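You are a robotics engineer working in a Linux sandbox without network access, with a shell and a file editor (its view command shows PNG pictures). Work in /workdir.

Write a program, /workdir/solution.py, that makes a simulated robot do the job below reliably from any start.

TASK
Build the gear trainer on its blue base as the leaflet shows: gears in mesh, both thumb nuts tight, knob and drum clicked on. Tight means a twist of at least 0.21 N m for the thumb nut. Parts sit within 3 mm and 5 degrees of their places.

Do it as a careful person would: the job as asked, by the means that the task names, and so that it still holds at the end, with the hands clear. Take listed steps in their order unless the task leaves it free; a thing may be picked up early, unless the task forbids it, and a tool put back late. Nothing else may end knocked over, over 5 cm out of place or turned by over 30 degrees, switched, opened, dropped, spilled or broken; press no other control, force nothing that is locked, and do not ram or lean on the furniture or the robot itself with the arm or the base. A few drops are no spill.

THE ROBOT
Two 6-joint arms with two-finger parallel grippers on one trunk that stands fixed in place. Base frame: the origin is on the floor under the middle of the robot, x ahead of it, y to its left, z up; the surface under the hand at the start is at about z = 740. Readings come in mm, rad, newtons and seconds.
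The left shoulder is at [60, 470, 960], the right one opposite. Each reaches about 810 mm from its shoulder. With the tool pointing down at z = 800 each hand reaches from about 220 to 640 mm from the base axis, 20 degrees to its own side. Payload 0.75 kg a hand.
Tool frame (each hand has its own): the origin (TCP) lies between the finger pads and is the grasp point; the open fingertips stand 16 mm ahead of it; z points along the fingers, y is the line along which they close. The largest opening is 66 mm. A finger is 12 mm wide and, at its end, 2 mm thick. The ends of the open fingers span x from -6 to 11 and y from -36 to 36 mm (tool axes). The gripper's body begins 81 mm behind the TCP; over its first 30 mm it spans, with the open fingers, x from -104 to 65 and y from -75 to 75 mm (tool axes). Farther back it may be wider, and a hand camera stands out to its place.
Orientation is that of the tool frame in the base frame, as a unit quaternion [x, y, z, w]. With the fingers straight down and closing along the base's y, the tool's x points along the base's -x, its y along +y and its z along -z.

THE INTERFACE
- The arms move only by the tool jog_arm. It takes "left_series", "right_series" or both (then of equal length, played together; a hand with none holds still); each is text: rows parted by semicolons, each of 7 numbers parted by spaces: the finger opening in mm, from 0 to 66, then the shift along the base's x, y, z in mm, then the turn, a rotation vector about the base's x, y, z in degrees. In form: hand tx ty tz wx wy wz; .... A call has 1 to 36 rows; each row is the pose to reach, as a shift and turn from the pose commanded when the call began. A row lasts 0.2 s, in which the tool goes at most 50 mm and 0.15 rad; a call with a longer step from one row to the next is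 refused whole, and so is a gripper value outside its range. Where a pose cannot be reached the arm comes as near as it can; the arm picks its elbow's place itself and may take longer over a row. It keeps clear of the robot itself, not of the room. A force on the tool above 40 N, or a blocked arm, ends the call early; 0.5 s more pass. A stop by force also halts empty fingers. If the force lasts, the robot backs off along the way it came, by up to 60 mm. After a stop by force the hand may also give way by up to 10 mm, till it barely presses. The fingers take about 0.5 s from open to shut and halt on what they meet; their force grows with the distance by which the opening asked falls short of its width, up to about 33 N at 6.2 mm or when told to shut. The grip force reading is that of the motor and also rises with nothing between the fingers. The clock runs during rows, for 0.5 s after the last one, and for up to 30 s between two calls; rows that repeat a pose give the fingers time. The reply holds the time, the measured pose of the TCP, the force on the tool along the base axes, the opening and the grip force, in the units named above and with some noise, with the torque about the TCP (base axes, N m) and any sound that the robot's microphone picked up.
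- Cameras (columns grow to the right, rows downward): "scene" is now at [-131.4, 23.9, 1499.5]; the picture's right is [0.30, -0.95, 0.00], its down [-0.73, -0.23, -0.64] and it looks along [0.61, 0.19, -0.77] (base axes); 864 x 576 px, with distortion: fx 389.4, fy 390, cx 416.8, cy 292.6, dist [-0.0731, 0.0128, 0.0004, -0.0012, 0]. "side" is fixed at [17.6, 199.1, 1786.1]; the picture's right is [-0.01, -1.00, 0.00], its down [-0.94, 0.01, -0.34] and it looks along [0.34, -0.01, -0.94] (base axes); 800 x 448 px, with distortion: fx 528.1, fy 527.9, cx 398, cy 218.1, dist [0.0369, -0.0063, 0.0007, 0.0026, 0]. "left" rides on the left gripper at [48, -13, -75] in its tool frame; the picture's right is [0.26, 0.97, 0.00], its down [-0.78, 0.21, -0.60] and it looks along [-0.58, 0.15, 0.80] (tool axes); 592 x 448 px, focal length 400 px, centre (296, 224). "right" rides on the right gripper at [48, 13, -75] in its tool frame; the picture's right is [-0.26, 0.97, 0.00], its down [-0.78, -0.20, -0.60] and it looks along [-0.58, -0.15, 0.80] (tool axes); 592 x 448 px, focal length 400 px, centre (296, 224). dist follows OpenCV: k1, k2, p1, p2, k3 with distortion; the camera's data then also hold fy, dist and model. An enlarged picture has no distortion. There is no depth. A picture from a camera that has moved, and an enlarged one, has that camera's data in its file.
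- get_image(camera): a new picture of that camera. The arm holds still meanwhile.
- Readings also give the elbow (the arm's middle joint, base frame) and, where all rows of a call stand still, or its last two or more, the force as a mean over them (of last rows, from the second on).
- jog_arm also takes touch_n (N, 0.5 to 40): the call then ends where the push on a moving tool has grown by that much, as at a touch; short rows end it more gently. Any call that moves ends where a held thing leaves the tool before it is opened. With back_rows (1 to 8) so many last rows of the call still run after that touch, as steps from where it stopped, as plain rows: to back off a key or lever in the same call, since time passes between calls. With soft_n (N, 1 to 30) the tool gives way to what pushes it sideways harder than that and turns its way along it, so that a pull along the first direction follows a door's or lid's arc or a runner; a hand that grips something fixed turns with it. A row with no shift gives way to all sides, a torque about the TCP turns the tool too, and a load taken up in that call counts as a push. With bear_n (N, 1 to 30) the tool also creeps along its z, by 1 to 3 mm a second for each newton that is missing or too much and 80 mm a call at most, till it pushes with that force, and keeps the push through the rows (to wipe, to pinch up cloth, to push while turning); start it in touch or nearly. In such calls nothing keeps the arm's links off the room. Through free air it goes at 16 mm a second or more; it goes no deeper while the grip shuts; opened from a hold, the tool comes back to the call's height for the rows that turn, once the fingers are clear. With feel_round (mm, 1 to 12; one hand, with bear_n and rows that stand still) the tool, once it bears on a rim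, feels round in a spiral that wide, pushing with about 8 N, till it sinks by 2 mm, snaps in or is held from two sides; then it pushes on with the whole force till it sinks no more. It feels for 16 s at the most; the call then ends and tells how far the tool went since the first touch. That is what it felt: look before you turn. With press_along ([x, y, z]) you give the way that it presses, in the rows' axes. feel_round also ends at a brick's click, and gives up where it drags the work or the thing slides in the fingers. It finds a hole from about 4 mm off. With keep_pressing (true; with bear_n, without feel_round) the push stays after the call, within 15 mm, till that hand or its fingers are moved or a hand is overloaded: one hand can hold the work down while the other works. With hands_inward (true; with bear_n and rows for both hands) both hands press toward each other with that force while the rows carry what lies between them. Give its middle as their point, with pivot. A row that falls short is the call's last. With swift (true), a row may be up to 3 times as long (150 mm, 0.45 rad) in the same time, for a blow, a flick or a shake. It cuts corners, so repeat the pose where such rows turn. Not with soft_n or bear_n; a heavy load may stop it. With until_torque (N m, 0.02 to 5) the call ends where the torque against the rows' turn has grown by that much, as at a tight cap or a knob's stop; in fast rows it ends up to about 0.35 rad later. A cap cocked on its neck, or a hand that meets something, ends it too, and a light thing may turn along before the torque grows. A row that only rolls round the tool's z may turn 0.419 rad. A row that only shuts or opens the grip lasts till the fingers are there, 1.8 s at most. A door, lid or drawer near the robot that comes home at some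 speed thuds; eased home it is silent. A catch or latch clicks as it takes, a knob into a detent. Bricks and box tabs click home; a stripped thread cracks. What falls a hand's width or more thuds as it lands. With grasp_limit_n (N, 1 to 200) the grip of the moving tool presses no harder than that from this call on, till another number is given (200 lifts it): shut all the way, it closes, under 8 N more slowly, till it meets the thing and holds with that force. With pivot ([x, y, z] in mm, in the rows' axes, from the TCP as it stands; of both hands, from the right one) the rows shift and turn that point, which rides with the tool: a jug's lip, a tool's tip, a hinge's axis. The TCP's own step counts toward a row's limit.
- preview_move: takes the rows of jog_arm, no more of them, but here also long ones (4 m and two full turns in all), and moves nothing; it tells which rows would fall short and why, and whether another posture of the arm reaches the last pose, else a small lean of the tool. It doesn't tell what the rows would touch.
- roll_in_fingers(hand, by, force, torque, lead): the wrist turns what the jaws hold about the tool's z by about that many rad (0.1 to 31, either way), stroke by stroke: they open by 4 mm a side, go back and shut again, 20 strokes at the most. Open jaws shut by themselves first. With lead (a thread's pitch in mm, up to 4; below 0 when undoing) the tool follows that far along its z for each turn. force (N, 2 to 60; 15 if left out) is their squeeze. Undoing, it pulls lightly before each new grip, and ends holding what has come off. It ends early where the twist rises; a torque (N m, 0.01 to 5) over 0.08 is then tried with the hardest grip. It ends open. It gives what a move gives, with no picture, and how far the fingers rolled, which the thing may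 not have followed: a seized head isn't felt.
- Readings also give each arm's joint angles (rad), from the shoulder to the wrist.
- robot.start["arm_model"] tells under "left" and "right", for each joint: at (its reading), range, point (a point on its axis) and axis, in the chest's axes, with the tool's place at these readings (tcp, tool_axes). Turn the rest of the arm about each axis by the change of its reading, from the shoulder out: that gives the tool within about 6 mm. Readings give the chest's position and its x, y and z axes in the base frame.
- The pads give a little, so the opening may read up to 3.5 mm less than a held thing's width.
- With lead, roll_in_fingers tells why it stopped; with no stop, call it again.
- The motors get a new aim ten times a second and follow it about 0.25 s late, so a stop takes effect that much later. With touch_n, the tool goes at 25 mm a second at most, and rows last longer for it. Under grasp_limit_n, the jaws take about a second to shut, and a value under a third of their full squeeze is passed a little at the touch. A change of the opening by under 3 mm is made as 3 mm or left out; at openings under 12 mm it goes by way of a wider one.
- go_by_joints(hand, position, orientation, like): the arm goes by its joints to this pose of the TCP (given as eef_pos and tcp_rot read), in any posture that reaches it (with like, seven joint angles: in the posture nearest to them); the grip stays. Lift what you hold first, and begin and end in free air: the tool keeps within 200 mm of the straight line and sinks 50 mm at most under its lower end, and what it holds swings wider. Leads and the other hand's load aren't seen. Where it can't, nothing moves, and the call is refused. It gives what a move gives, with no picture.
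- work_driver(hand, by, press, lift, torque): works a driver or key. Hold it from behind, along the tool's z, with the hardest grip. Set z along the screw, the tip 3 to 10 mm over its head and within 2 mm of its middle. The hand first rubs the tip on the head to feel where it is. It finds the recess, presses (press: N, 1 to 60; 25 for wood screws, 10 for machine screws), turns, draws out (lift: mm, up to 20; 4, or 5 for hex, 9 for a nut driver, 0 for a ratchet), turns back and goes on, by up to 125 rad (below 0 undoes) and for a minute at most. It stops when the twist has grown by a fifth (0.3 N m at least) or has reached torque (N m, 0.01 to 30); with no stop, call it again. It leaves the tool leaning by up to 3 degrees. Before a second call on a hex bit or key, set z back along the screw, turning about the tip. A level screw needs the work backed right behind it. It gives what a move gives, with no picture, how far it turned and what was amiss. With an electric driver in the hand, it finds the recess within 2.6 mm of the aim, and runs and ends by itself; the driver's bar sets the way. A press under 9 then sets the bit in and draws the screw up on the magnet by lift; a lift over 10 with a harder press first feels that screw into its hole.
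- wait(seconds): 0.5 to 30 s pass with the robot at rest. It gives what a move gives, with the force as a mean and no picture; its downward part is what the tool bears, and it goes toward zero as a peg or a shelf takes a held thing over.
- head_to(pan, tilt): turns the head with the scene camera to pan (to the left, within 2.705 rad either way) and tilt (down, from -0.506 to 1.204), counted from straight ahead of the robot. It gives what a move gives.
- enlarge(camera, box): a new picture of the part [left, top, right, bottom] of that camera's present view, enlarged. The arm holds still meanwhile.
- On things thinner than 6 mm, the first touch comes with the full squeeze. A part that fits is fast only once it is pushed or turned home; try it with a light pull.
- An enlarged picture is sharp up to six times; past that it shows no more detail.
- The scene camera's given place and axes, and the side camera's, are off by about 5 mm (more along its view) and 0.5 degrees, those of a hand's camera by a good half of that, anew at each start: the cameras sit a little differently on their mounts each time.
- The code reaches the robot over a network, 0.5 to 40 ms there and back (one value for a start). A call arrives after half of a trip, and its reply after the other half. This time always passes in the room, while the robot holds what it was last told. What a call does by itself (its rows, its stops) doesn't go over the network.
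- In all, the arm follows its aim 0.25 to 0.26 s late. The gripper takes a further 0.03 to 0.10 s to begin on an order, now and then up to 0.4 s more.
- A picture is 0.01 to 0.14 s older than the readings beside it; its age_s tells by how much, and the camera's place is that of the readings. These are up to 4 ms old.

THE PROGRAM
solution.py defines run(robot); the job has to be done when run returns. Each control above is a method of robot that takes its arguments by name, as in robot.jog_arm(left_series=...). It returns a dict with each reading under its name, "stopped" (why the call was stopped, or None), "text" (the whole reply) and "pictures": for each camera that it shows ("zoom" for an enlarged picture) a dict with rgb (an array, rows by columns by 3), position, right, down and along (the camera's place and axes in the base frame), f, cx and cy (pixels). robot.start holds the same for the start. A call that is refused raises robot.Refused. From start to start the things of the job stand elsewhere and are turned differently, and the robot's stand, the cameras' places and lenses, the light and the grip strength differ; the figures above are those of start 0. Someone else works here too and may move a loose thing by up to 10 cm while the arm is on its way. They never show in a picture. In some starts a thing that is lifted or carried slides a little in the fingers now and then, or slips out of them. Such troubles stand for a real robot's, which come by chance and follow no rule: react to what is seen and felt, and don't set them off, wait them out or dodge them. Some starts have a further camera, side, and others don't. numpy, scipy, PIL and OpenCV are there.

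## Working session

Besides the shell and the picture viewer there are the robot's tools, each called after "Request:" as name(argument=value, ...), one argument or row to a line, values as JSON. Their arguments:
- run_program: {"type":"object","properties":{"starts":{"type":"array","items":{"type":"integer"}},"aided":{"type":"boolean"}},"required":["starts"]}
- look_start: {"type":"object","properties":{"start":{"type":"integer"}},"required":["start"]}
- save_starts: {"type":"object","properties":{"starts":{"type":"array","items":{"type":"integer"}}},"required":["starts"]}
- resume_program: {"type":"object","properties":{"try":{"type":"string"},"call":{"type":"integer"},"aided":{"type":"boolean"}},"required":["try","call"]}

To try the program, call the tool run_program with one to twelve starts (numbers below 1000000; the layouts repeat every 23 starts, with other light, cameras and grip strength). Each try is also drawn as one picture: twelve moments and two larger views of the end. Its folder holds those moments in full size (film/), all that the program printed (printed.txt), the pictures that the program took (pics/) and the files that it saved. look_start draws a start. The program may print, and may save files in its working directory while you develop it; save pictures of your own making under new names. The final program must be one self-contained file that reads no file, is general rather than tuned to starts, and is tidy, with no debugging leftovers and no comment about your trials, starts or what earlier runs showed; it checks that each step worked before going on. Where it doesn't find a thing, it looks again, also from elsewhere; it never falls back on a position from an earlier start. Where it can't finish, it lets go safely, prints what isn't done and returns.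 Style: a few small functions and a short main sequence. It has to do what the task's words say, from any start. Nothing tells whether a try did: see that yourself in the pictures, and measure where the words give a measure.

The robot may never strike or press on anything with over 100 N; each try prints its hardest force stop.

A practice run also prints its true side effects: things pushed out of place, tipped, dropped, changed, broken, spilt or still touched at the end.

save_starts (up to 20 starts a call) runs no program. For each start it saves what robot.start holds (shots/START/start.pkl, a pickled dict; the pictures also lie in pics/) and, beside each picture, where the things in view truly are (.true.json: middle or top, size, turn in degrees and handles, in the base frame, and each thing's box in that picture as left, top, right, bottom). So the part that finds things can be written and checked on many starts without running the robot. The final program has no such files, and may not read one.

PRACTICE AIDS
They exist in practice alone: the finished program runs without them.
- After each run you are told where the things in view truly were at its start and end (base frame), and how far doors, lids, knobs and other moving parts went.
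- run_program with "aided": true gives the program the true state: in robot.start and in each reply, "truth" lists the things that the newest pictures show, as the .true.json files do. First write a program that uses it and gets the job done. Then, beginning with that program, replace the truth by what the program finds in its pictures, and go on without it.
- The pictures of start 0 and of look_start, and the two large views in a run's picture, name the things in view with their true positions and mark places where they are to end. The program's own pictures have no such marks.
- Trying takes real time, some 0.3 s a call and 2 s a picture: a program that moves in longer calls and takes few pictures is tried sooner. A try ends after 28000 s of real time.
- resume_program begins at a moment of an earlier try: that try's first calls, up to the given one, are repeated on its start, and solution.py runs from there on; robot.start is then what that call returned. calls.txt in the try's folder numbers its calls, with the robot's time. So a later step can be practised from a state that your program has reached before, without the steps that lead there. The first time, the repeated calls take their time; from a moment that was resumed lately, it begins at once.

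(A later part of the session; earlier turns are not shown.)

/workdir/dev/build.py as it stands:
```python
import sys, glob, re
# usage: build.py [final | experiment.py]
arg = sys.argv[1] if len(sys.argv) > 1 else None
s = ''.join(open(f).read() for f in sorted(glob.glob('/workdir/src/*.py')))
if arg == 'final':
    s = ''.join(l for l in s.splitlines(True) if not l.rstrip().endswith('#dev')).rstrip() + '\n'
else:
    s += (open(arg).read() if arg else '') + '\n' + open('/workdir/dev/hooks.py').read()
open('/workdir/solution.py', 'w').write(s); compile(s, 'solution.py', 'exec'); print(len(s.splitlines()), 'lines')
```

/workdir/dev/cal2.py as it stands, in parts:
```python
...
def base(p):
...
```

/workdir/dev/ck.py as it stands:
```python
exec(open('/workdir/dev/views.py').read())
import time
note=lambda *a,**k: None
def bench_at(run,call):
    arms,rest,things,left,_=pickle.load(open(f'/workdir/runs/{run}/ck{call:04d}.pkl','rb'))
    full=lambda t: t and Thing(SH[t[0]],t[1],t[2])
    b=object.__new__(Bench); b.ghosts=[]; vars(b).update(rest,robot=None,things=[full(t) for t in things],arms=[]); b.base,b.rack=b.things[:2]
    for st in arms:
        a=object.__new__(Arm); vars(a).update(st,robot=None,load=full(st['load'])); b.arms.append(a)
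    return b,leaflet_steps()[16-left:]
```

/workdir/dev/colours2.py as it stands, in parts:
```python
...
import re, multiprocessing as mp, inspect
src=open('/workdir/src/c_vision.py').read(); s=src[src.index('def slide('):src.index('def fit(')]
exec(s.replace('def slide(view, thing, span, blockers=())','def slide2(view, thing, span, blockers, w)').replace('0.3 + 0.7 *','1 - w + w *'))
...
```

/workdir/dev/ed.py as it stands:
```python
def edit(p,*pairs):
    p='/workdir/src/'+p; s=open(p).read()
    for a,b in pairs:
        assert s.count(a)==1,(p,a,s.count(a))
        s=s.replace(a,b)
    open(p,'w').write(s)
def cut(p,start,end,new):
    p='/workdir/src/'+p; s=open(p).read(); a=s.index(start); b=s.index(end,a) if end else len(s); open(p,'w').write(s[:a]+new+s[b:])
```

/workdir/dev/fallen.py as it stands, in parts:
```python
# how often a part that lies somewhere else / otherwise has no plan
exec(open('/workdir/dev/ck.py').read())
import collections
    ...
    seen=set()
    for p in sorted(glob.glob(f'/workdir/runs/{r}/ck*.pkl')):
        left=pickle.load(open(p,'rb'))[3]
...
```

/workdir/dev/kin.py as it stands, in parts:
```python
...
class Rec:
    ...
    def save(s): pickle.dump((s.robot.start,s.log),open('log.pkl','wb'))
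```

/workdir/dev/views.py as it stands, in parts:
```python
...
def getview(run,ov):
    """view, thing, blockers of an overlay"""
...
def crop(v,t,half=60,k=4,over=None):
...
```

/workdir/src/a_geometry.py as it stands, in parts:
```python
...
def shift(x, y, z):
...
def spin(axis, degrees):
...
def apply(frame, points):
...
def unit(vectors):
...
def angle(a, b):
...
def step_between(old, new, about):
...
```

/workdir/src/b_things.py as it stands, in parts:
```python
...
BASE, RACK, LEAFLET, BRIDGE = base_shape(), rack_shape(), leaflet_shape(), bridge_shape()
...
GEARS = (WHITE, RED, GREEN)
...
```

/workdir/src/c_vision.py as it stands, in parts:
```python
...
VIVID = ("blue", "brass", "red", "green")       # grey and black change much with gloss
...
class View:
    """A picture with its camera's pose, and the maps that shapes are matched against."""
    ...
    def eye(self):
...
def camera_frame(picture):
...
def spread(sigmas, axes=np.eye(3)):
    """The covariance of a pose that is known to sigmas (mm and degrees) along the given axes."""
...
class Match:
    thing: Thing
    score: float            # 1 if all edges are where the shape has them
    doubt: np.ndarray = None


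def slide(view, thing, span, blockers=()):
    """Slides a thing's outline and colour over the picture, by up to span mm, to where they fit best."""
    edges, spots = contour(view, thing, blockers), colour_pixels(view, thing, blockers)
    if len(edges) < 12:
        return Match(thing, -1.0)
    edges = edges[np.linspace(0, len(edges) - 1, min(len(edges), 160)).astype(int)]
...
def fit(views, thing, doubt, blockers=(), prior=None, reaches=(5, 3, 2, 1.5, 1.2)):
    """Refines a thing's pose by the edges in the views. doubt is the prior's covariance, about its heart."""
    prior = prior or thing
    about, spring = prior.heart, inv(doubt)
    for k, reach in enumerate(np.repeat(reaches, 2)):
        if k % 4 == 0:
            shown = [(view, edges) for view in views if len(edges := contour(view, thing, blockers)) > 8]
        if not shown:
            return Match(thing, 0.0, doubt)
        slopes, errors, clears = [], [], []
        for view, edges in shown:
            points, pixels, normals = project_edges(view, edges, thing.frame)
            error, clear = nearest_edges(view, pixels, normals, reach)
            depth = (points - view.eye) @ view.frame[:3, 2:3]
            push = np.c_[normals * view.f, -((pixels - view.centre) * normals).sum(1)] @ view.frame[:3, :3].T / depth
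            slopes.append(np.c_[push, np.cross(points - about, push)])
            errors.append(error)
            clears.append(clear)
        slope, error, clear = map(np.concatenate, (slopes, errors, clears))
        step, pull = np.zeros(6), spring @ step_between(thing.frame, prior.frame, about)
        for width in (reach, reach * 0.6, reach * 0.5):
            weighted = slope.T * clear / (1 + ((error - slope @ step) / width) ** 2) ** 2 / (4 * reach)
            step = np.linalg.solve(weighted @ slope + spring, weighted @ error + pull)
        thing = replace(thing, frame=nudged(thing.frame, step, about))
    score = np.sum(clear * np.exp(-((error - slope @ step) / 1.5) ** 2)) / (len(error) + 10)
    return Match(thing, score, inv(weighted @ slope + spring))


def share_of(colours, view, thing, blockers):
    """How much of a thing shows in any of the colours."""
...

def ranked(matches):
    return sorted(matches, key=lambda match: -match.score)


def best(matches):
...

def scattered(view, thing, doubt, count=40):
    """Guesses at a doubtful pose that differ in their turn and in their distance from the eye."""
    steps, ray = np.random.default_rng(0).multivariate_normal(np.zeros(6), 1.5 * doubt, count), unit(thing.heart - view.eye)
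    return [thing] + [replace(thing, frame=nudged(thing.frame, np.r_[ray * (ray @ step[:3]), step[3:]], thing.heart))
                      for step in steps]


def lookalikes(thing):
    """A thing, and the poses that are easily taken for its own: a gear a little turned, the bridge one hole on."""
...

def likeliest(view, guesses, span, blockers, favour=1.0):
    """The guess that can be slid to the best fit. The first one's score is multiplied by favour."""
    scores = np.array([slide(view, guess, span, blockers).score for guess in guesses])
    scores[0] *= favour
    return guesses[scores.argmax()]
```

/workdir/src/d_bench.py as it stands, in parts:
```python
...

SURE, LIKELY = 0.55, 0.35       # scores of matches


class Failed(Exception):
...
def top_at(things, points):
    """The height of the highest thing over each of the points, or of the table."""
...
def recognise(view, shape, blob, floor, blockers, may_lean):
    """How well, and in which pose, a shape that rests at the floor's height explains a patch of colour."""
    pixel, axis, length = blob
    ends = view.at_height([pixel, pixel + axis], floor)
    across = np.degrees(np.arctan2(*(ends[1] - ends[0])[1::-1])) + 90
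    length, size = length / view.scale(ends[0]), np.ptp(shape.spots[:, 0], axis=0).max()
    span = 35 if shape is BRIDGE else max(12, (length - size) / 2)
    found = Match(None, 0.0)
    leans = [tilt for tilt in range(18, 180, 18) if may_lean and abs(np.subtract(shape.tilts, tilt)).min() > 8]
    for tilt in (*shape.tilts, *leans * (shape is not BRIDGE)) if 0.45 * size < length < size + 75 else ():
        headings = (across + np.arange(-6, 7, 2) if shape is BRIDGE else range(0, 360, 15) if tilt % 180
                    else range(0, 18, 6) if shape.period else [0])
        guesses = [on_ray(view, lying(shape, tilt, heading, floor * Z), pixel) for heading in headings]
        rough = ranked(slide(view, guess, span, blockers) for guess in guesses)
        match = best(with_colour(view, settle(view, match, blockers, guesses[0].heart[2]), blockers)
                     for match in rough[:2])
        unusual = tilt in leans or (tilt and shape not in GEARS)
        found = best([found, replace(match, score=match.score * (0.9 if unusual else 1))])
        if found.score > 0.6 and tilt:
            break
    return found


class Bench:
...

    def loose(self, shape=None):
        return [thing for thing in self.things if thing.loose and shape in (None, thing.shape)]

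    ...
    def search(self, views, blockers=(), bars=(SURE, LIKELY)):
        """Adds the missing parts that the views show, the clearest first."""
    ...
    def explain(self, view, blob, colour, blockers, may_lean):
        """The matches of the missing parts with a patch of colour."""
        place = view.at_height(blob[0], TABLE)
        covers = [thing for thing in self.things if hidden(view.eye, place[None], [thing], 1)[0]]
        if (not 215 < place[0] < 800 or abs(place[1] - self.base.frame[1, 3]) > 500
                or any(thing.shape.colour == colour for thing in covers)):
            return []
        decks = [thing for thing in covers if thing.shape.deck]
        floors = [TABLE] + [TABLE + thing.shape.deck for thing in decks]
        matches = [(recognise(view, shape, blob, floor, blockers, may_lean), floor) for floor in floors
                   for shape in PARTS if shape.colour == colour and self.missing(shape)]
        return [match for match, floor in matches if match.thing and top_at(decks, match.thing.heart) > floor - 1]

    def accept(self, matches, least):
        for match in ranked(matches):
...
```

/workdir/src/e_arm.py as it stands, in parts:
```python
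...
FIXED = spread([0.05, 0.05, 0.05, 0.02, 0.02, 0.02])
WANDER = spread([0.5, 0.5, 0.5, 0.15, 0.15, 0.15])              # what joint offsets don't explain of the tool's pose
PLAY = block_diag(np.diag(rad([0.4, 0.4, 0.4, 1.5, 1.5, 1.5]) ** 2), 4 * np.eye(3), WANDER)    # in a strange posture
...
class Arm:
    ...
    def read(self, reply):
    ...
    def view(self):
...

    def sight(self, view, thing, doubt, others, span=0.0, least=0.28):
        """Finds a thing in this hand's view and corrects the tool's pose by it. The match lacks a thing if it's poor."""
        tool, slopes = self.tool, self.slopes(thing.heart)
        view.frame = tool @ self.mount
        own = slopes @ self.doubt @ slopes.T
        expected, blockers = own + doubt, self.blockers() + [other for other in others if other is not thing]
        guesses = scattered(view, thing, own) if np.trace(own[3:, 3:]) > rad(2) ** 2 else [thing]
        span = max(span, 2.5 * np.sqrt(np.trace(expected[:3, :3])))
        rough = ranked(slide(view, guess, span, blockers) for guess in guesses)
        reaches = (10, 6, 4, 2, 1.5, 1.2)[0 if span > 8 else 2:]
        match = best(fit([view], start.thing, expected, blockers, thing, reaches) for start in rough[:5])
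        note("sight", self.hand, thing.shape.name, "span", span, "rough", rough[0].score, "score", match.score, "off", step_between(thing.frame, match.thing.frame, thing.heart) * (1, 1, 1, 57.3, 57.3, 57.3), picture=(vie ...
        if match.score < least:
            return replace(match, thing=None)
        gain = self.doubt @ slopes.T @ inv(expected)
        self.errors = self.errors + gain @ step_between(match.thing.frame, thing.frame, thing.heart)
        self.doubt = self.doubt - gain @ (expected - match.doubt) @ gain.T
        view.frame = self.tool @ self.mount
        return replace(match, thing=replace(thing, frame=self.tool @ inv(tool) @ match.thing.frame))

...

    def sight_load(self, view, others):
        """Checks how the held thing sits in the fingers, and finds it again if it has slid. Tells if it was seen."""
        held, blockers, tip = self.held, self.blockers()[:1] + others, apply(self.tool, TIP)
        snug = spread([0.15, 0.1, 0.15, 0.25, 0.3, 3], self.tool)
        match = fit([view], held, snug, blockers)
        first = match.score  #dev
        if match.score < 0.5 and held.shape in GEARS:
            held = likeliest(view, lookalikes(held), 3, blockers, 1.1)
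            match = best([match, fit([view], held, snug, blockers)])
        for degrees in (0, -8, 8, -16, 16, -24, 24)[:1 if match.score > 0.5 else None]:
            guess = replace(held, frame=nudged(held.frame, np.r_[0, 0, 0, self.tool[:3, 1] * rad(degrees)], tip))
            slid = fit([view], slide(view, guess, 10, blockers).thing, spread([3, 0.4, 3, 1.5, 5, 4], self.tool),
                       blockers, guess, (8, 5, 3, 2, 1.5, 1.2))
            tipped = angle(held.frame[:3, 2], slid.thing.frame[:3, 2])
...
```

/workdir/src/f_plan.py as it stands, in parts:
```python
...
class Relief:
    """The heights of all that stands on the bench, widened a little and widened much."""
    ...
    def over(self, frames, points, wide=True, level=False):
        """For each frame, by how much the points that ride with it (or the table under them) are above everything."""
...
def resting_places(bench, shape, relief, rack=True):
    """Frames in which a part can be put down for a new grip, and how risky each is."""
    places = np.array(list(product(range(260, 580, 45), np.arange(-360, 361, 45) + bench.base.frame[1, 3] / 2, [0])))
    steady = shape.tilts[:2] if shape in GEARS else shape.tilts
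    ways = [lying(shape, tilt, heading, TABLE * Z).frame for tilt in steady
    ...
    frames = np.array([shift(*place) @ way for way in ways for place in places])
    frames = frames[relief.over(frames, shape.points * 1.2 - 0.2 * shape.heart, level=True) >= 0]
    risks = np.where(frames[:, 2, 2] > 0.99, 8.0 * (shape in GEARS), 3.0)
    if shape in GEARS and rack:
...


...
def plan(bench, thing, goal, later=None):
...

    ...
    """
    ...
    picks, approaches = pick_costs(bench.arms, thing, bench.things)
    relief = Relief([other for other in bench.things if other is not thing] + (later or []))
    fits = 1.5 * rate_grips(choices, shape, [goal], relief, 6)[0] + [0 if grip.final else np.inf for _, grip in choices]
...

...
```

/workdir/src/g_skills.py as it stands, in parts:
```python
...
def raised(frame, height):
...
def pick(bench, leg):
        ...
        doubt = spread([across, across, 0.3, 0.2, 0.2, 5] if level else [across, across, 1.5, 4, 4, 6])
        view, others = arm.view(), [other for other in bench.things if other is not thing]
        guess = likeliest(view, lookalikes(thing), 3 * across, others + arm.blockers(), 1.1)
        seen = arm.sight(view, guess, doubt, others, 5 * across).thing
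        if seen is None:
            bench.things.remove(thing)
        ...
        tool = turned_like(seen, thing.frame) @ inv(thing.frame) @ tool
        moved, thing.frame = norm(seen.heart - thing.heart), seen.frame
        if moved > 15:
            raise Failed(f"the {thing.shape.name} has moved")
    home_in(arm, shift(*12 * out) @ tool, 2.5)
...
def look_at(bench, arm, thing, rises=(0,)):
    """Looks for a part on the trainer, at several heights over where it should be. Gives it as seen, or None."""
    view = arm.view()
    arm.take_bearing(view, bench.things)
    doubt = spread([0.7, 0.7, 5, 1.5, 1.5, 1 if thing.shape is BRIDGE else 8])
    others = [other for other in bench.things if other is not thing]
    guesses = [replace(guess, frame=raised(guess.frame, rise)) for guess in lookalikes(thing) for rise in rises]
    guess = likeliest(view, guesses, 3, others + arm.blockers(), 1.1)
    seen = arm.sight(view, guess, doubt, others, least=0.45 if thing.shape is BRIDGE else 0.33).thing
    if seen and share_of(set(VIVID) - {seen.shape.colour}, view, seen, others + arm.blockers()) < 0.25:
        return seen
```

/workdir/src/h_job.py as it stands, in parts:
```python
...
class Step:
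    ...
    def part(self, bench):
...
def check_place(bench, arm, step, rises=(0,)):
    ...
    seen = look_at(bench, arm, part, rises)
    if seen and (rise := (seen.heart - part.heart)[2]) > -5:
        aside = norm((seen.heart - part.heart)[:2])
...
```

View /tmp/a.png

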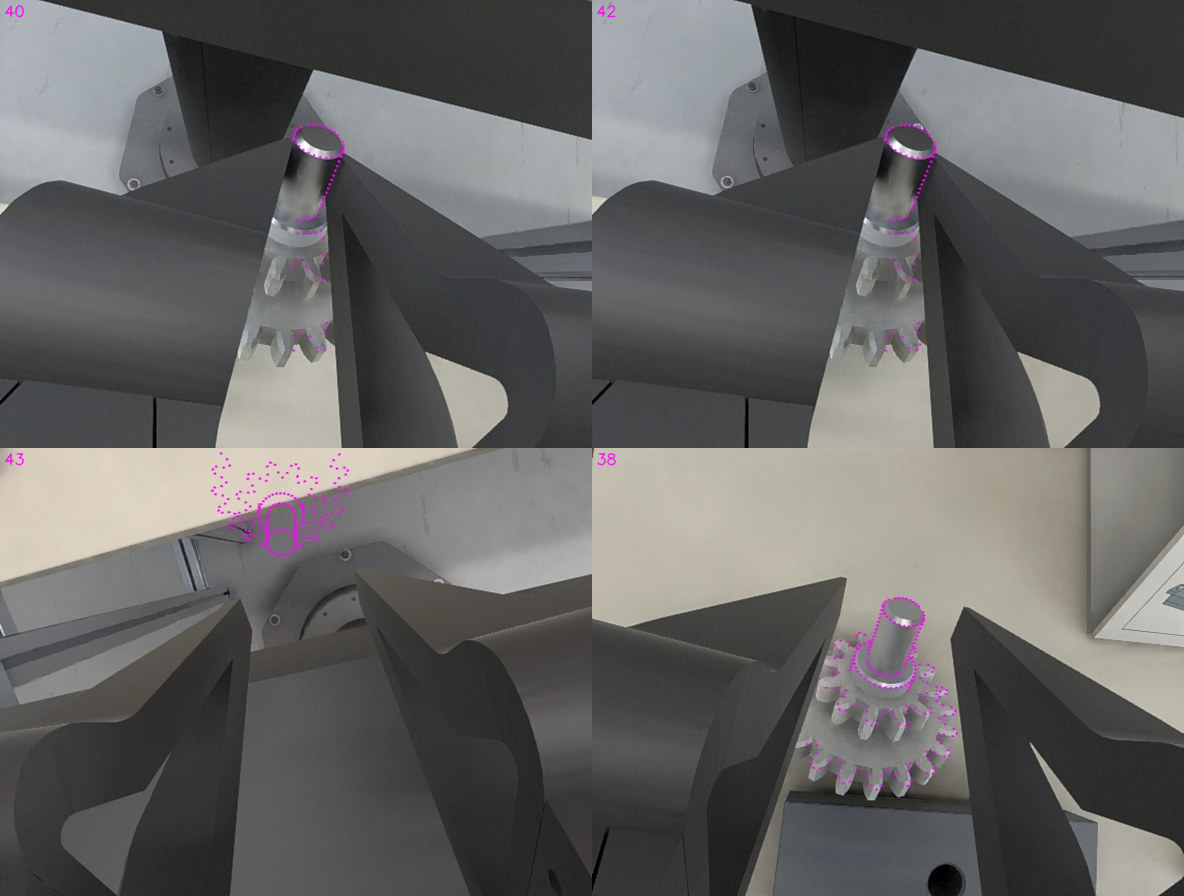

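```bash
cd /workdir && cat > /tmp/wh.py <<'EOF'
import glob, cv2, numpy as np
ims=[]
for run in sorted(glob.glob('/workdir/runs/030*')):
    f=sorted(p for p in glob.glob(run+'/pics/*scene.png') if '/000_' not in p)[0]
    ims.append(cv2.resize(cv2.imread(f),(480,320),interpolation=cv2.INTER_AREA))
cv2.imwrite('/tmp/a.png',np.vstack([np.hstack(ims[i:i+3]) for i in range(0,12,3)]))
EOF
python /tmp/wh.py
```

```text
(no output)
```

View /tmp/a.png

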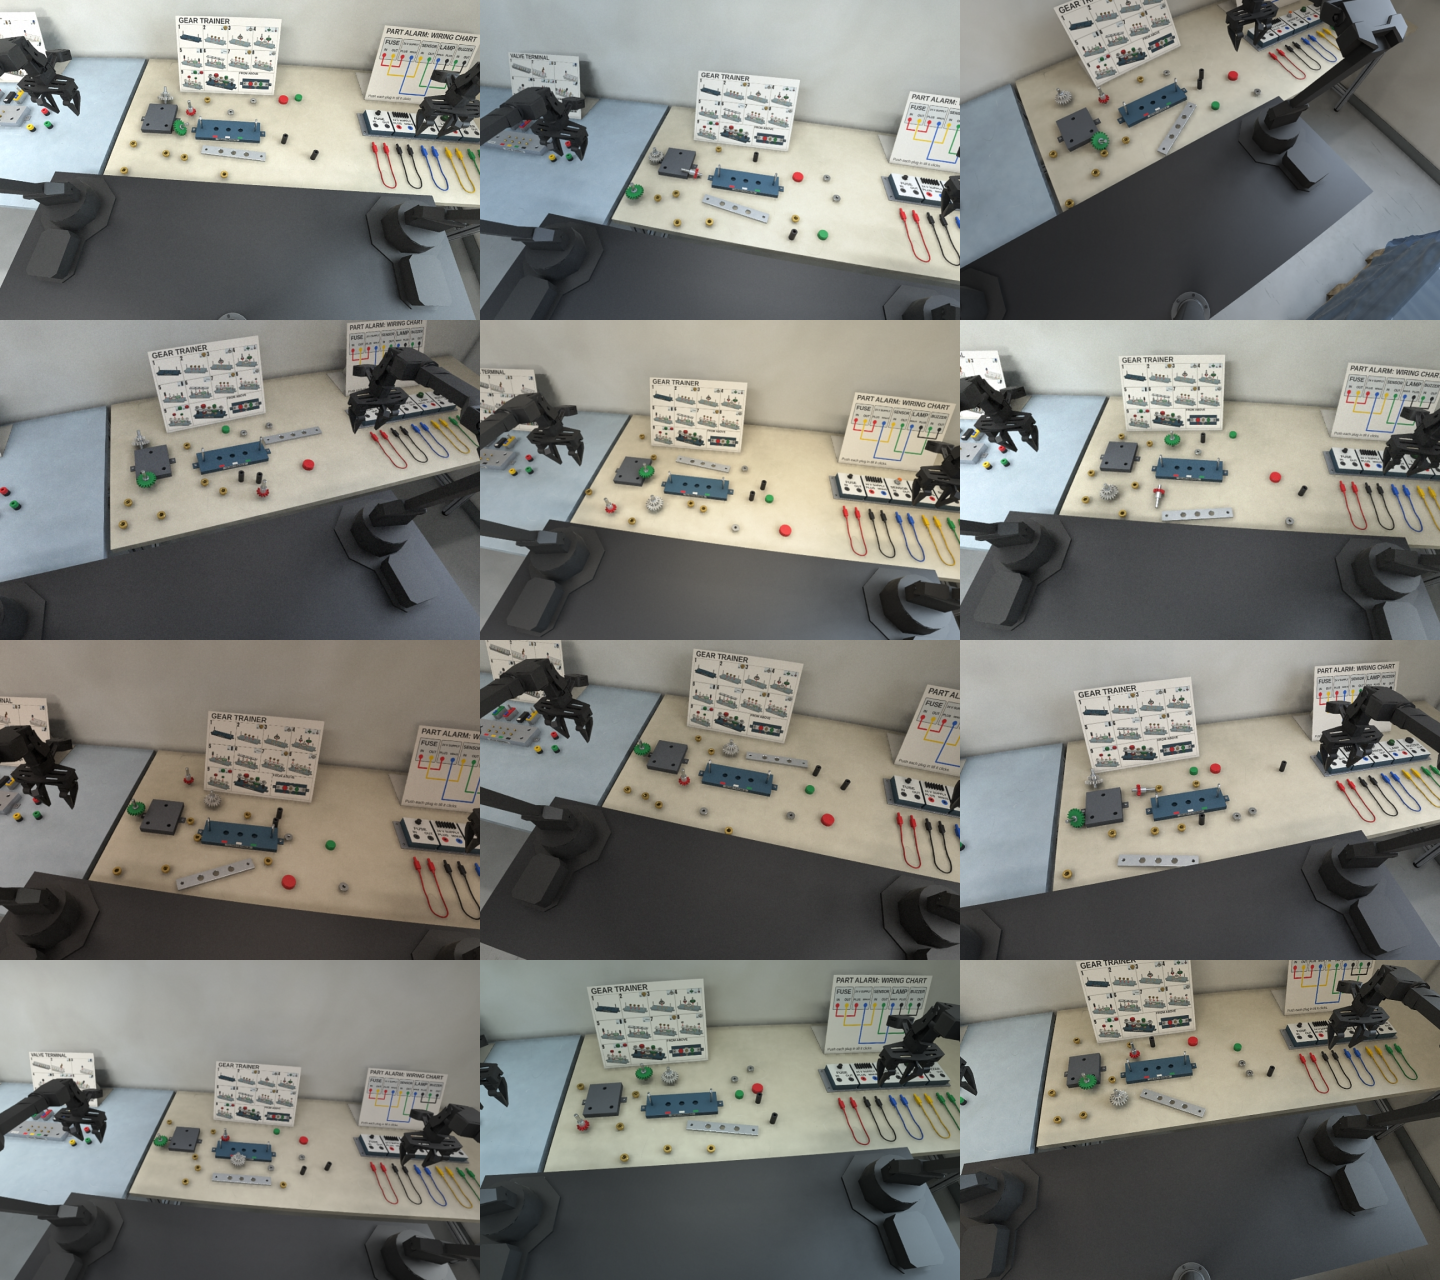

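```bash
cd /workdir && cat > /tmp/rect.py <<'EOF'
exec(open('/workdir/dev/ck.py').read())
ims=[]
for run in sorted(glob.glob('/workdir/runs/030*')):
    r=run.split('/')[-1]; c=int(sorted(glob.glob(run+'/ck*.pkl'))[0][-8:-4]); b,_=bench_at(r,c); w=b.whole
    v=View(w,b.correction@camera_frame(w))
    gx,gy=np.meshgrid(np.arange(350,-321,-2.),np.arange(560,-561,-2.),indexing='ij')
    P=apply(b.base.frame,np.dstack([gx,gy,0*gx])); S=(P-v.eye)@v.frame[:3,:3]
    K=np.array([[w['f'],0,w['cx']],[0,w.get('fy',w['f']),w['cy']],[0,0,1.]])
    px=cv2.projectPoints(S.reshape(-1,3),np.zeros(3),np.zeros(3),K,np.array(w.get('dist',[0]*5),float))[0].reshape(*gx.shape,2).astype(np.float32)
    im=cv2.remap(np.ascontiguousarray(w['rgb']),px[...,0],px[...,1],cv2.INTER_LINEAR)
    cv2.rectangle(im,((560-440)//2,(350-300)//2),((560+440)//2,(350+237)//2),(255,0,255),1)
    cv2.putText(im,r[-3:]+' '+str(b.base.frame[:2,3].round()),(5,20),0,.6,(255,0,0),2); ims.append(im)
Image.fromarray(np.vstack([np.hstack(ims[i:i+3]) for i in range(0,12,3)])).save('/tmp/a.png')
EOF
python /tmp/rect.py
```

```text
(no output)
```

View /tmp/a.png

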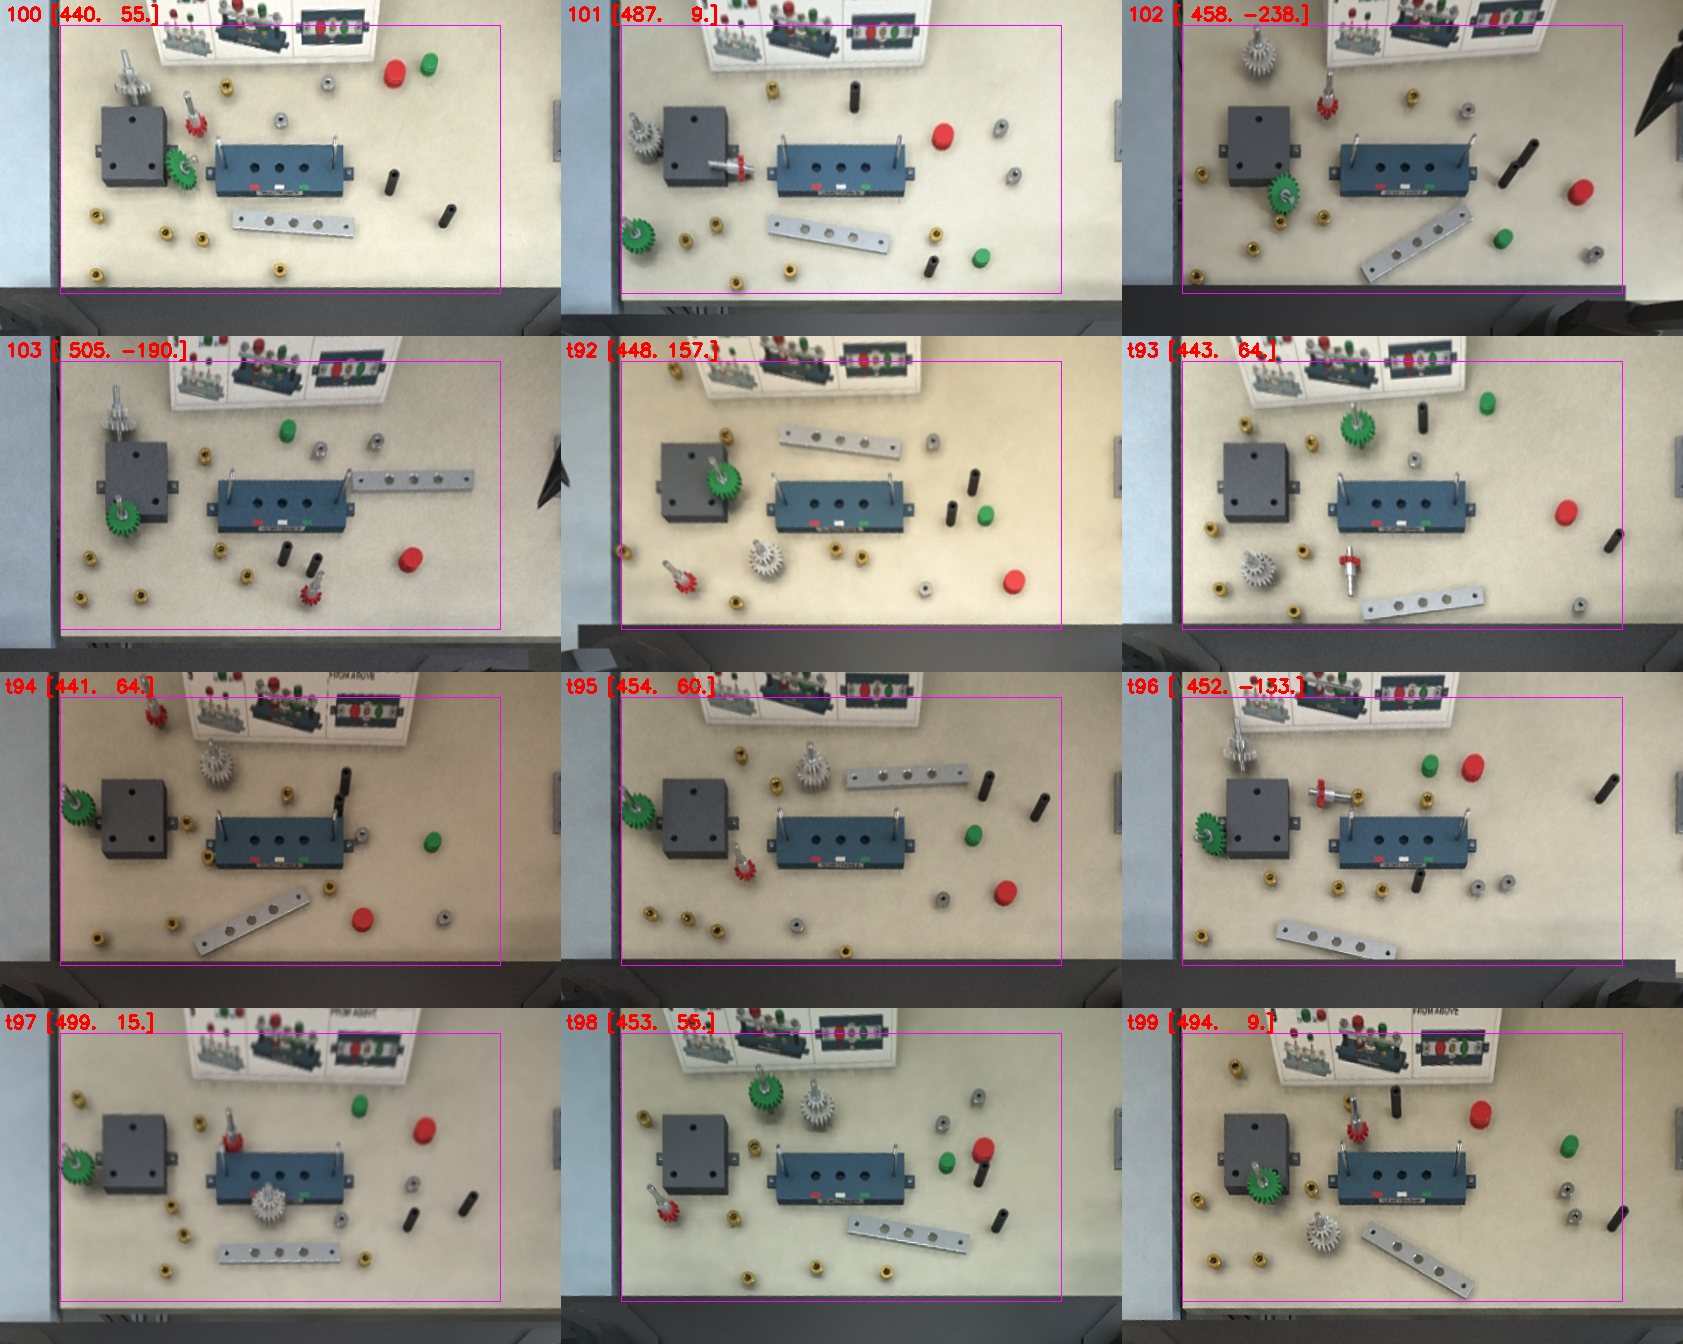

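```bash
cd /workdir && cp -r src old/src_030 && cat > /tmp/e3.py <<'EOF'
exec(open('/workdir/dev/ed.py').read())
edit('c_vision.py',
('''    doubt: np.ndarray = None
''','''    doubt: np.ndarray = None
    count: int = 0          # of the edge samples in view

    @property
    def evidence(self):
        """What speaks for the match, less what speaks against it. Unlike the score, it grows with the detail."""
        return self.score * (self.count + 10) - 0.4 * self.count
'''),
('''    return Match(thing, score, inv(weighted @ slope + spring))''','''    return Match(thing, score, inv(weighted @ slope + spring), len(error))'''),
('''def ranked(matches):''','''def has_its_colour(view, thing, blockers):
    if thing.shape.colour in VIVID:
        return share_of([thing.shape.colour], view, thing, blockers) > 0.4
    return share_of(VIVID, view, thing, blockers) < 0.25


def ranked(matches):'''),
('''def scattered(view, thing, doubt, count=40):
    """Guesses at a doubtful pose that differ in their turn and in their distance from the eye."""
    steps, ray = np.random.default_rng(0).multivariate_normal(np.zeros(6), 1.5 * doubt, count), unit(thing.heart - view.eye)
''','''def scattered(view, thing, doubt):
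    """Guesses at a pose that differ in their turn and in their distance from the eye, as far as these are in doubt."""
    degrees, ray = np.degrees(np.sqrt(np.trace(doubt[3:, 3:]))), unit(thing.heart - view.eye)
    steps = np.random.default_rng(0).multivariate_normal(np.zeros(6), 1.5 * doubt, int(25 + 6 * degrees) * (degrees > 2))
'''),
('''def likeliest(''','''def flipped(thing):
    return replace(thing, frame=thing.frame @ shift(0, 0, thing.shape.corners[:, 2].max()) @ spin(X, 180))


def likeliest('''))
edit('d_bench.py',
('''SURE, LIKELY = 0.55, 0.35       # scores of matches
''','''SURE, LIKELY = 0.55, 0.35                       # scores of matches
WORKTOP = np.array([(-250, -520), (330, 440)])  # the trainer's part of the table, from its bolted base
'''),
('''    def loose(self, shape=None):''','''    def on_worktop(self, points, margin):
        flat = apply(inv(self.base.frame), points)[..., :2]
        return ((flat > WORKTOP[0] + margin) & (flat < WORKTOP[1] - margin)).all(-1)

    def loose(self, shape=None):'''),
('''        if (not 215 < place[0] < 800 or abs(place[1] - self.base.frame[1, 3]) > 500
                or any(thing.shape.colour == colour for thing in covers)):
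''','''        if not self.on_worktop(place, -50) or any(thing.shape.colour == colour for thing in covers):
'''),
('''        return [match for match, floor in matches if match.thing and top_at(decks, match.thing.heart) > floor - 1]
''','''        return [match for match, floor in matches if match.thing and top_at(decks, match.thing.heart) > floor - 1
                and self.on_worktop(match.thing.heart, -30 if match.thing.shape in GEARS else 2)]
'''),
('''        found = best([found, replace(match, score=match.score * (0.9 if unusual else 1))])
''','''        found = best([found, replace(match, score=match.score * trust)])
'''),
('''        unusual = tilt in leans or (tilt and shape not in GEARS)
''','''        trust = (0.9 if tilt and shape not in GEARS else 1) * (0.9 if tilt in leans else 1)
'''))
cut('e_arm.py','    def sight(self','    def sight_load(','''    def locate(self, view, thing, doubt, others, span=0.0):
        """Finds a thing in this hand's view, allowing for the doubt about its pose and about the tool's."""
        view.frame, slopes = self.tool @ self.mount, self.slopes(thing.heart)
        own, blockers = slopes @ self.doubt @ slopes.T, self.blockers() + [other for other in others if other is not thing]
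        span = max(span, 2.5 * np.sqrt(np.trace((own + doubt)[:3, :3])))
        guesses = scattered(view, thing, own + doubt if doubt is ASKEW else own)
        rough = ranked(slide(view, guess, span, blockers) for guess in guesses)
        reaches = (10, 6, 4, 2, 1.5, 1.2)[0 if span > 8 else 2:]
        match = best(fit([view], start.thing, own + doubt, blockers, thing, reaches) for start in rough[:5])
        note("sight", self.hand, thing.shape.name, "span", span, "rough", rough[0].score, "score", match.score, "n", match.count, "tilt", match.thing.tilt, "off", step_between(thing.frame, match.thing.frame, thing.heart) * (1, 1, 1, 57.3, 57.3, 57.3), picture=(view, [match.thing], blockers))  #dev
        return match

    def learn(self, view, thing, doubt, match):
        """Corrects the tool's pose by where a thing was found. Gives the thing as it is then seen."""
        tool, slopes = self.tool, self.slopes(thing.heart)
        expected = slopes @ self.doubt @ slopes.T + doubt
        gain = self.doubt @ slopes.T @ inv(expected)
        self.errors = self.errors + gain @ step_between(match.thing.frame, thing.frame, thing.heart)
        self.doubt = self.doubt - gain @ (expected - match.doubt) @ gain.T
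        view.frame = self.tool @ self.mount
        return replace(thing, frame=self.tool @ inv(tool) @ match.thing.frame)

    def sight(self, view, thing, doubt, others, least=0.28):
        """Finds a thing and corrects the tool's pose by it. The match lacks a thing if it's poor."""
        match = self.locate(view, thing, doubt, others)
        return replace(match, thing=self.learn(view, thing, doubt, match) if match.score > least else None)

    def take_bearing(self, view, things):
        """Corrects the tool's pose by the base, and by the fitted bridge if little of the base shows."""
        for mark in (thing for thing in things if thing.shape in (BASE, BRIDGE) and not thing.loose):
            doubt = FIXED if mark.shape is BASE else 60 * FIXED
            match = self.sight(view, mark, doubt, things)
            if match.count > 90:
                if match.score < 0.5:       # the arm may be much farther off than thought
                    self.doubt = self.doubt + PLAY
                    if not self.sight(view, mark, doubt, things, max(match.score, 0.25) + 0.2).thing:
                        self.doubt = self.doubt - PLAY
                return

    def find_part(self, view, guesses, doubt, others, span):
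        """Finds a part near one of its guessed poses, also if it's upside down or askew. Gives it as seen, or None."""
        guess = likeliest(view, guesses, max(0.6 * span, 3), others + self.blockers(), 1.1)
        ways = [guess, flipped(guess)] if 180 in guess.shape.tilts else [guess]
        guess, match = max(((way, self.locate(view, way, doubt, others, span)) for way in ways),
                           key=lambda pair: pair[1].evidence)
        if match.score < 0.45 and (askew := self.locate(view, guess, ASKEW, others)).score > max(match.score, 0.35) + 0.1:
            doubt, match = ASKEW, askew
        least = 0.45 if guess.shape is BRIDGE else 0.33
        if match.score > least and has_its_colour(view, match.thing, others + self.blockers()):
            return self.learn(view, guess, doubt, match)

''')
edit('e_arm.py',
('''WANDER = spread(''','''ASKEW = spread([8, 8, 10, 10, 10, 10])
WANDER = spread('''))
edit('f_plan.py',
('''    places = np.array(list(product(range(260, 580, 45), np.arange(-360, 361, 45) + bench.base.frame[1, 3] / 2, [0])))
''','''    places = apply(bench.base.frame, list(product(range(-195, 140, 45), range(-405, 370, 45), [0]))) * (1, 1, 0)
'''),
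('''    frames = frames[relief.over(frames, shape.points * 1.2 - 0.2 * shape.heart, level=True) >= 0]
''','''    frames = frames[[bench.on_worktop(apply(frame, shape.corners), 35).all() for frame in frames]]
    frames = frames[relief.over(frames, shape.points * 1.2 - 0.2 * shape.heart, level=True) >= 0]
'''))
edit('g_skills.py',
('''        view, others = arm.view(), [other for other in bench.things if other is not thing]
        guess = likeliest(view, lookalikes(thing), 3 * across, others + arm.blockers(), 1.1)
        seen = arm.sight(view, guess, doubt, others, 5 * across).thing
''','''        view = arm.view()
        seen = arm.find_part(view, lookalikes(thing), doubt, bench.besides(thing), 5 * across)
'''),
('''        moved, thing.frame = norm(seen.heart - thing.heart), seen.frame
        if moved > 15:
''','''        moved = norm(seen.heart - thing.heart) > 15 or angle(seen.frame[:3, 2], thing.frame[:3, 2]) > 15
        thing.frame = seen.frame
        if moved:
'''),
('''    others = [other for other in bench.things if other is not thing]
    guesses = [replace(guess, frame=raised(guess.frame, rise)) for guess in lookalikes(thing) for rise in rises]
    guess = likeliest(view, guesses, 3, others + arm.blockers(), 1.1)
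    seen = arm.sight(view, guess, doubt, others, least=0.45 if thing.shape is BRIDGE else 0.33).thing
    if seen and share_of(set(VIVID) - {seen.shape.colour}, view, seen, others + arm.blockers()) < 0.25:
        return seen
''','''    guesses = [replace(guess, frame=raised(guess.frame, rise)) for guess in lookalikes(thing) for rise in rises]
    return arm.find_part(view, guesses, doubt, bench.besides(thing), 0)
'''))
edit('d_bench.py',
('''    def loose(self, shape=None):''','''    def besides(self, thing):
        return [other for other in self.things if other is not thing]

    def loose(self, shape=None):'''))
edit('f_plan.py',('Relief([other for other in bench.things if other is not thing] + (later or []))','Relief(bench.besides(thing) + (later or []))'))
edit('h_job.py',
('''(rise := (seen.heart - part.heart)[2]) > -5:''','''((rise := (seen.heart - part.heart)[2]) > -5 or seen.tilt > 10):'''))
EOF
python /tmp/e3.py && python dev/build.py && cat > dev/parts.py <<'EOF'
"""replays find_part on recorded part sightings"""
exec(open('/workdir/dev/views.py').read())
import re, time
LOG=[]
note=lambda *a,**k: LOG.append(a)
class Stub(Arm):
    def __init__(s,view,B):
        s.mount=np.eye(4); s._t=view.frame.copy(); s.B=B; s.hand='x'; s.errors=np.zeros(15); s.doubt=np.zeros((15,15)); s.doubt[9:,9:]=spread([.7,.7,.7,.25,.25,.25])
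    tool=property(lambda s:s._t)
    def slopes(s,p): return np.c_[np.zeros((6,9)),np.eye(6)]
    def blockers(s): return []
def again(run,ov,span=20,doubt=None):
    v,t,B=getview(run,ov); LOG.clear(); level=t.tilt%178<2
    doubt=spread([4,4,.3,.2,.2,5] if level else [4,4,1.5,4,4,6]) if doubt is None else doubt
    t0=time.time(); seen=Stub(v,B).find_part(v,lookalikes(t),doubt,B,span)
    return v,t,seen,[(round(float(l[8]),2),l[10],round(float(l[12]))) for l in LOG],time.time()-t0
if __name__=='__main__' and len(sys.argv)>2:
    ims=[]
    for ov in map(int,sys.argv[2:]):
        v,t,seen,log,dt=again(sys.argv[1],ov); print(ov,t.shape.name,log,seen and ((seen.heart-t.heart).round(1),round(seen.tilt)),round(dt,1))
        ims.append(crop(v,seen or t,90,2,True))
    Image.fromarray(np.hstack(ims)).save('/tmp/a.png')
EOF
python dev/parts.py 030_start99 163 164 167 168 176 181; cp /tmp/a.png /tmp/b.png; python dev/parts.py 030_start101 59 64;  python dev/parts.py 028_start76 56 57
```

```text
1873 lines
163 thumb nut [(0.47, 91, 0), (0.61, 142, 180)] (array([1. , 0.5, 0.7]), 180) 0.2
164 thumb nut [(0.28, 93, 0), (0.52, 144, 180)] (array([2.1, 1.4, 0.7]), 180) 0.2
167 thumb nut [(0.48, 91, 0), (0.62, 142, 180)] (array([ 0.2, -0.1,  0.7]), 180) 0.2
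168 thumb nut [(0.32, 93, 0), (0.53, 144, 180)] (array([0.2, 0. , 0.6]), 180) 0.2
176 thumb nut [(0.3, 86, 0), (0.57, 106, 180)] (array([2.6, 1.2, 0.9]), 180) 0.2
181 thumb nut [(0.33, 71, 107), (0.37, 88, 71), (0.51, 99, 68)] (array([ 4.1, -0.1,  3.3]), 68) 5.1
59 green gear [(0.27, 216, 17), (0.71, 217, 18)] (array([  2.6,   3.4, -18.2]), 18) 3.4
64 green gear [(0.29, 216, 19), (0.71, 215, 18)] (array([  2.8,   4.1, -18.3]), 18) 3.7
56 green gear [(0.36, 167, 0), (0.46, 171, 11)] (array([-0.2, -0. ,  0.4]), 11) 3.6
57 green gear [(0.31, 157, 0), (0.76, 188, 22)] (array([-0.4, -2.5,  0.1]), 22) 3.7
```

```bash
cd /workdir && python - <<'EOF'
exec(open('/workdir/dev/ed.py').read())
edit('e_arm.py',('''if match.score < 0.45 and (askew := self.locate(view, guess, ASKEW, others)).score > max(match.score, 0.35) + 0.1:''','''if match.score < 0.45 and (askew := self.locate(view, guess, ASKEW, others)).score > 0.53:'''))
EOF
python dev/build.py; cat > /tmp/reg.py <<'EOF'
import sys; sys.argv=sys.argv[:1]
exec(open('/workdir/dev/parts.py').read())
import multiprocessing as mp
def one(run):
    out=[]
    for l in open(f'/workdir/runs/{run}/log.txt'):
        m=re.search(r'sight (left|right) (.*?) span (\S+) .*score (\S+) .*\[ov(\d+)',l)
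        if m and m[2] in('bush','thumb nut','knob','drum') and float(m[4])>.35:
            v,t,seen,log,dt=again(run,int(m[5]),float(m[3]),spread([.7,.7,5,1.5,1.5,8]) if 12<float(m[3])<15 else None)
            ev=[s*(n+10)-.4*n for s,n,_ in log[:2]]
            out.append((run,int(m[5]),m[2],ev[0]-ev[1],seen is not None,log))
    return out
with mp.Pool(2) as p: A=sum(p.map(one,[r.split('/')[-1] for r in sorted(glob.glob('/workdir/runs/030*'))]),[])
for name in sorted({a[2] for a in A}):
    S=[a for a in A if a[2]==name]; print(name,len(S),np.percentile([a[3] for a in S],[0,2,10,50]),[a[:2]+a[4:] for a in S if a[3]<2 or not a[4]][:12])
EOF
time python /tmp/reg.py
```

```text
1873 lines
bush 211 [-8.29 -4.89 12.51 39.86] [('030_start101', 22, False, [(0.68, 71, 0), (0.38, 63, 180)]), ('030_start92', 21, True, [(0.44, 85, 0), (0.46, 136, 180)]), ('030_start92', 29, True, [(0.4, 87, 0), (0.44, 137, 180), (0.45, 137, 178)]), ('030_start93', 99, True, [(0.46, 73, 0), (0.45, 115, 180)]), ('030_start94', 99, True, [(0.43, 71, 0), (0.46, 107, 180)]), ('030_start96', 98, True, [(0.43, 79, 0), (0.46, 122, 180)]), ('030_start99', 17, True, [(0.46, 96, 0), (0.48, 141, 180)]), ('030_start99', 18, True, [(0.38, 102, 0), (0.39, 143, 180), (0.64, 137, 167)]), ('030_start99', 21, True, [(0.45, 96, 0), (0.49, 141, 180)]), ('030_start99', 22, True, [(0.4, 102, 0), (0.4, 142, 180), (0.65, 138, 167)])]
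drum 36 [-0.76  3.64 12.21 20.02] [('030_start92', 149, True, [(0.66, 132, 0), (0.64, 147, 180)])]
knob 36 [ 7.98  9.38 13.37 26.27] []
thumb nut 112 [-30.57 -27.5    5.98  33.56] [('030_start99', 167, True, [(0.48, 91, 0), (0.62, 142, 180)]), ('030_start99', 174, True, [(0.4, 81, 1), (0.54, 144, 179)]), ('030_start99', 176, True, [(0.43, 84, 1), (0.61, 149, 180)]), ('030_start99', 179, True, [(0.47, 83, 1), (0.6, 149, 180)]), ('030_start99', 183, True, [(0.51, 83, 1), (0.61, 149, 180)]), ('030_start99', 186, True, [(0.44, 83, 1), (0.6, 149, 180)]), ('030_start99', 189, True, [(0.39, 84, 0), (0.56, 149, 180)]), ('030_start99', 192, True, [(0.51, 84, 1), (0.64, 149, 180)]), ('030_start99', 194, True, [(0.48, 86, 0), (0.6, 151, 180)]), ('030_start99', 197, True, [(0.48, 83, 0), (0.6, 149, 180)]), ('030_start99', 200, True, [(0.45, 83, 0), (0.59, 149, 180)])]
real	0m58.669s
user	1m39.858s
sys	0m1.531s
```

```bash
cd /workdir && cat > /tmp/show.py <<'EOF'
import sys; L=[a.split(':') for a in sys.argv[1:]]; sys.argv=sys.argv[:1]
exec(open('/workdir/dev/parts.py').read())
a,b=[],[]
for run,ov in L:
    v,t,seen,log,dt=again(run,int(ov)); a.append(crop(v,t,60,2,False)); b.append(crop(v,seen or t,60,2,True)); print(run,ov,log)
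Image.fromarray(np.vstack([np.hstack(a),np.hstack(b)])).save('/tmp/a.png')
EOF
python /tmp/show.py 030_start101:22 030_start92:21 030_start92:29 030_start93:99 030_start96:98 030_start99:18 030_start92:149
```

```text
030_start101 22 [(0.69, 73, 0), (0.28, 63, 180)]
030_start92 21 [(0.44, 85, 0), (0.46, 136, 180)]
030_start92 29 [(0.4, 87, 0), (0.44, 137, 180), (0.45, 137, 178)]
030_start93 99 [(0.46, 73, 0), (0.45, 115, 180)]
030_start96 98 [(0.43, 79, 0), (0.46, 122, 180)]
030_start99 18 [(0.38, 102, 0), (0.39, 143, 180), (0.64, 137, 167)]
030_start92 149 [(0.66, 132, 0), (0.64, 147, 180)]
```

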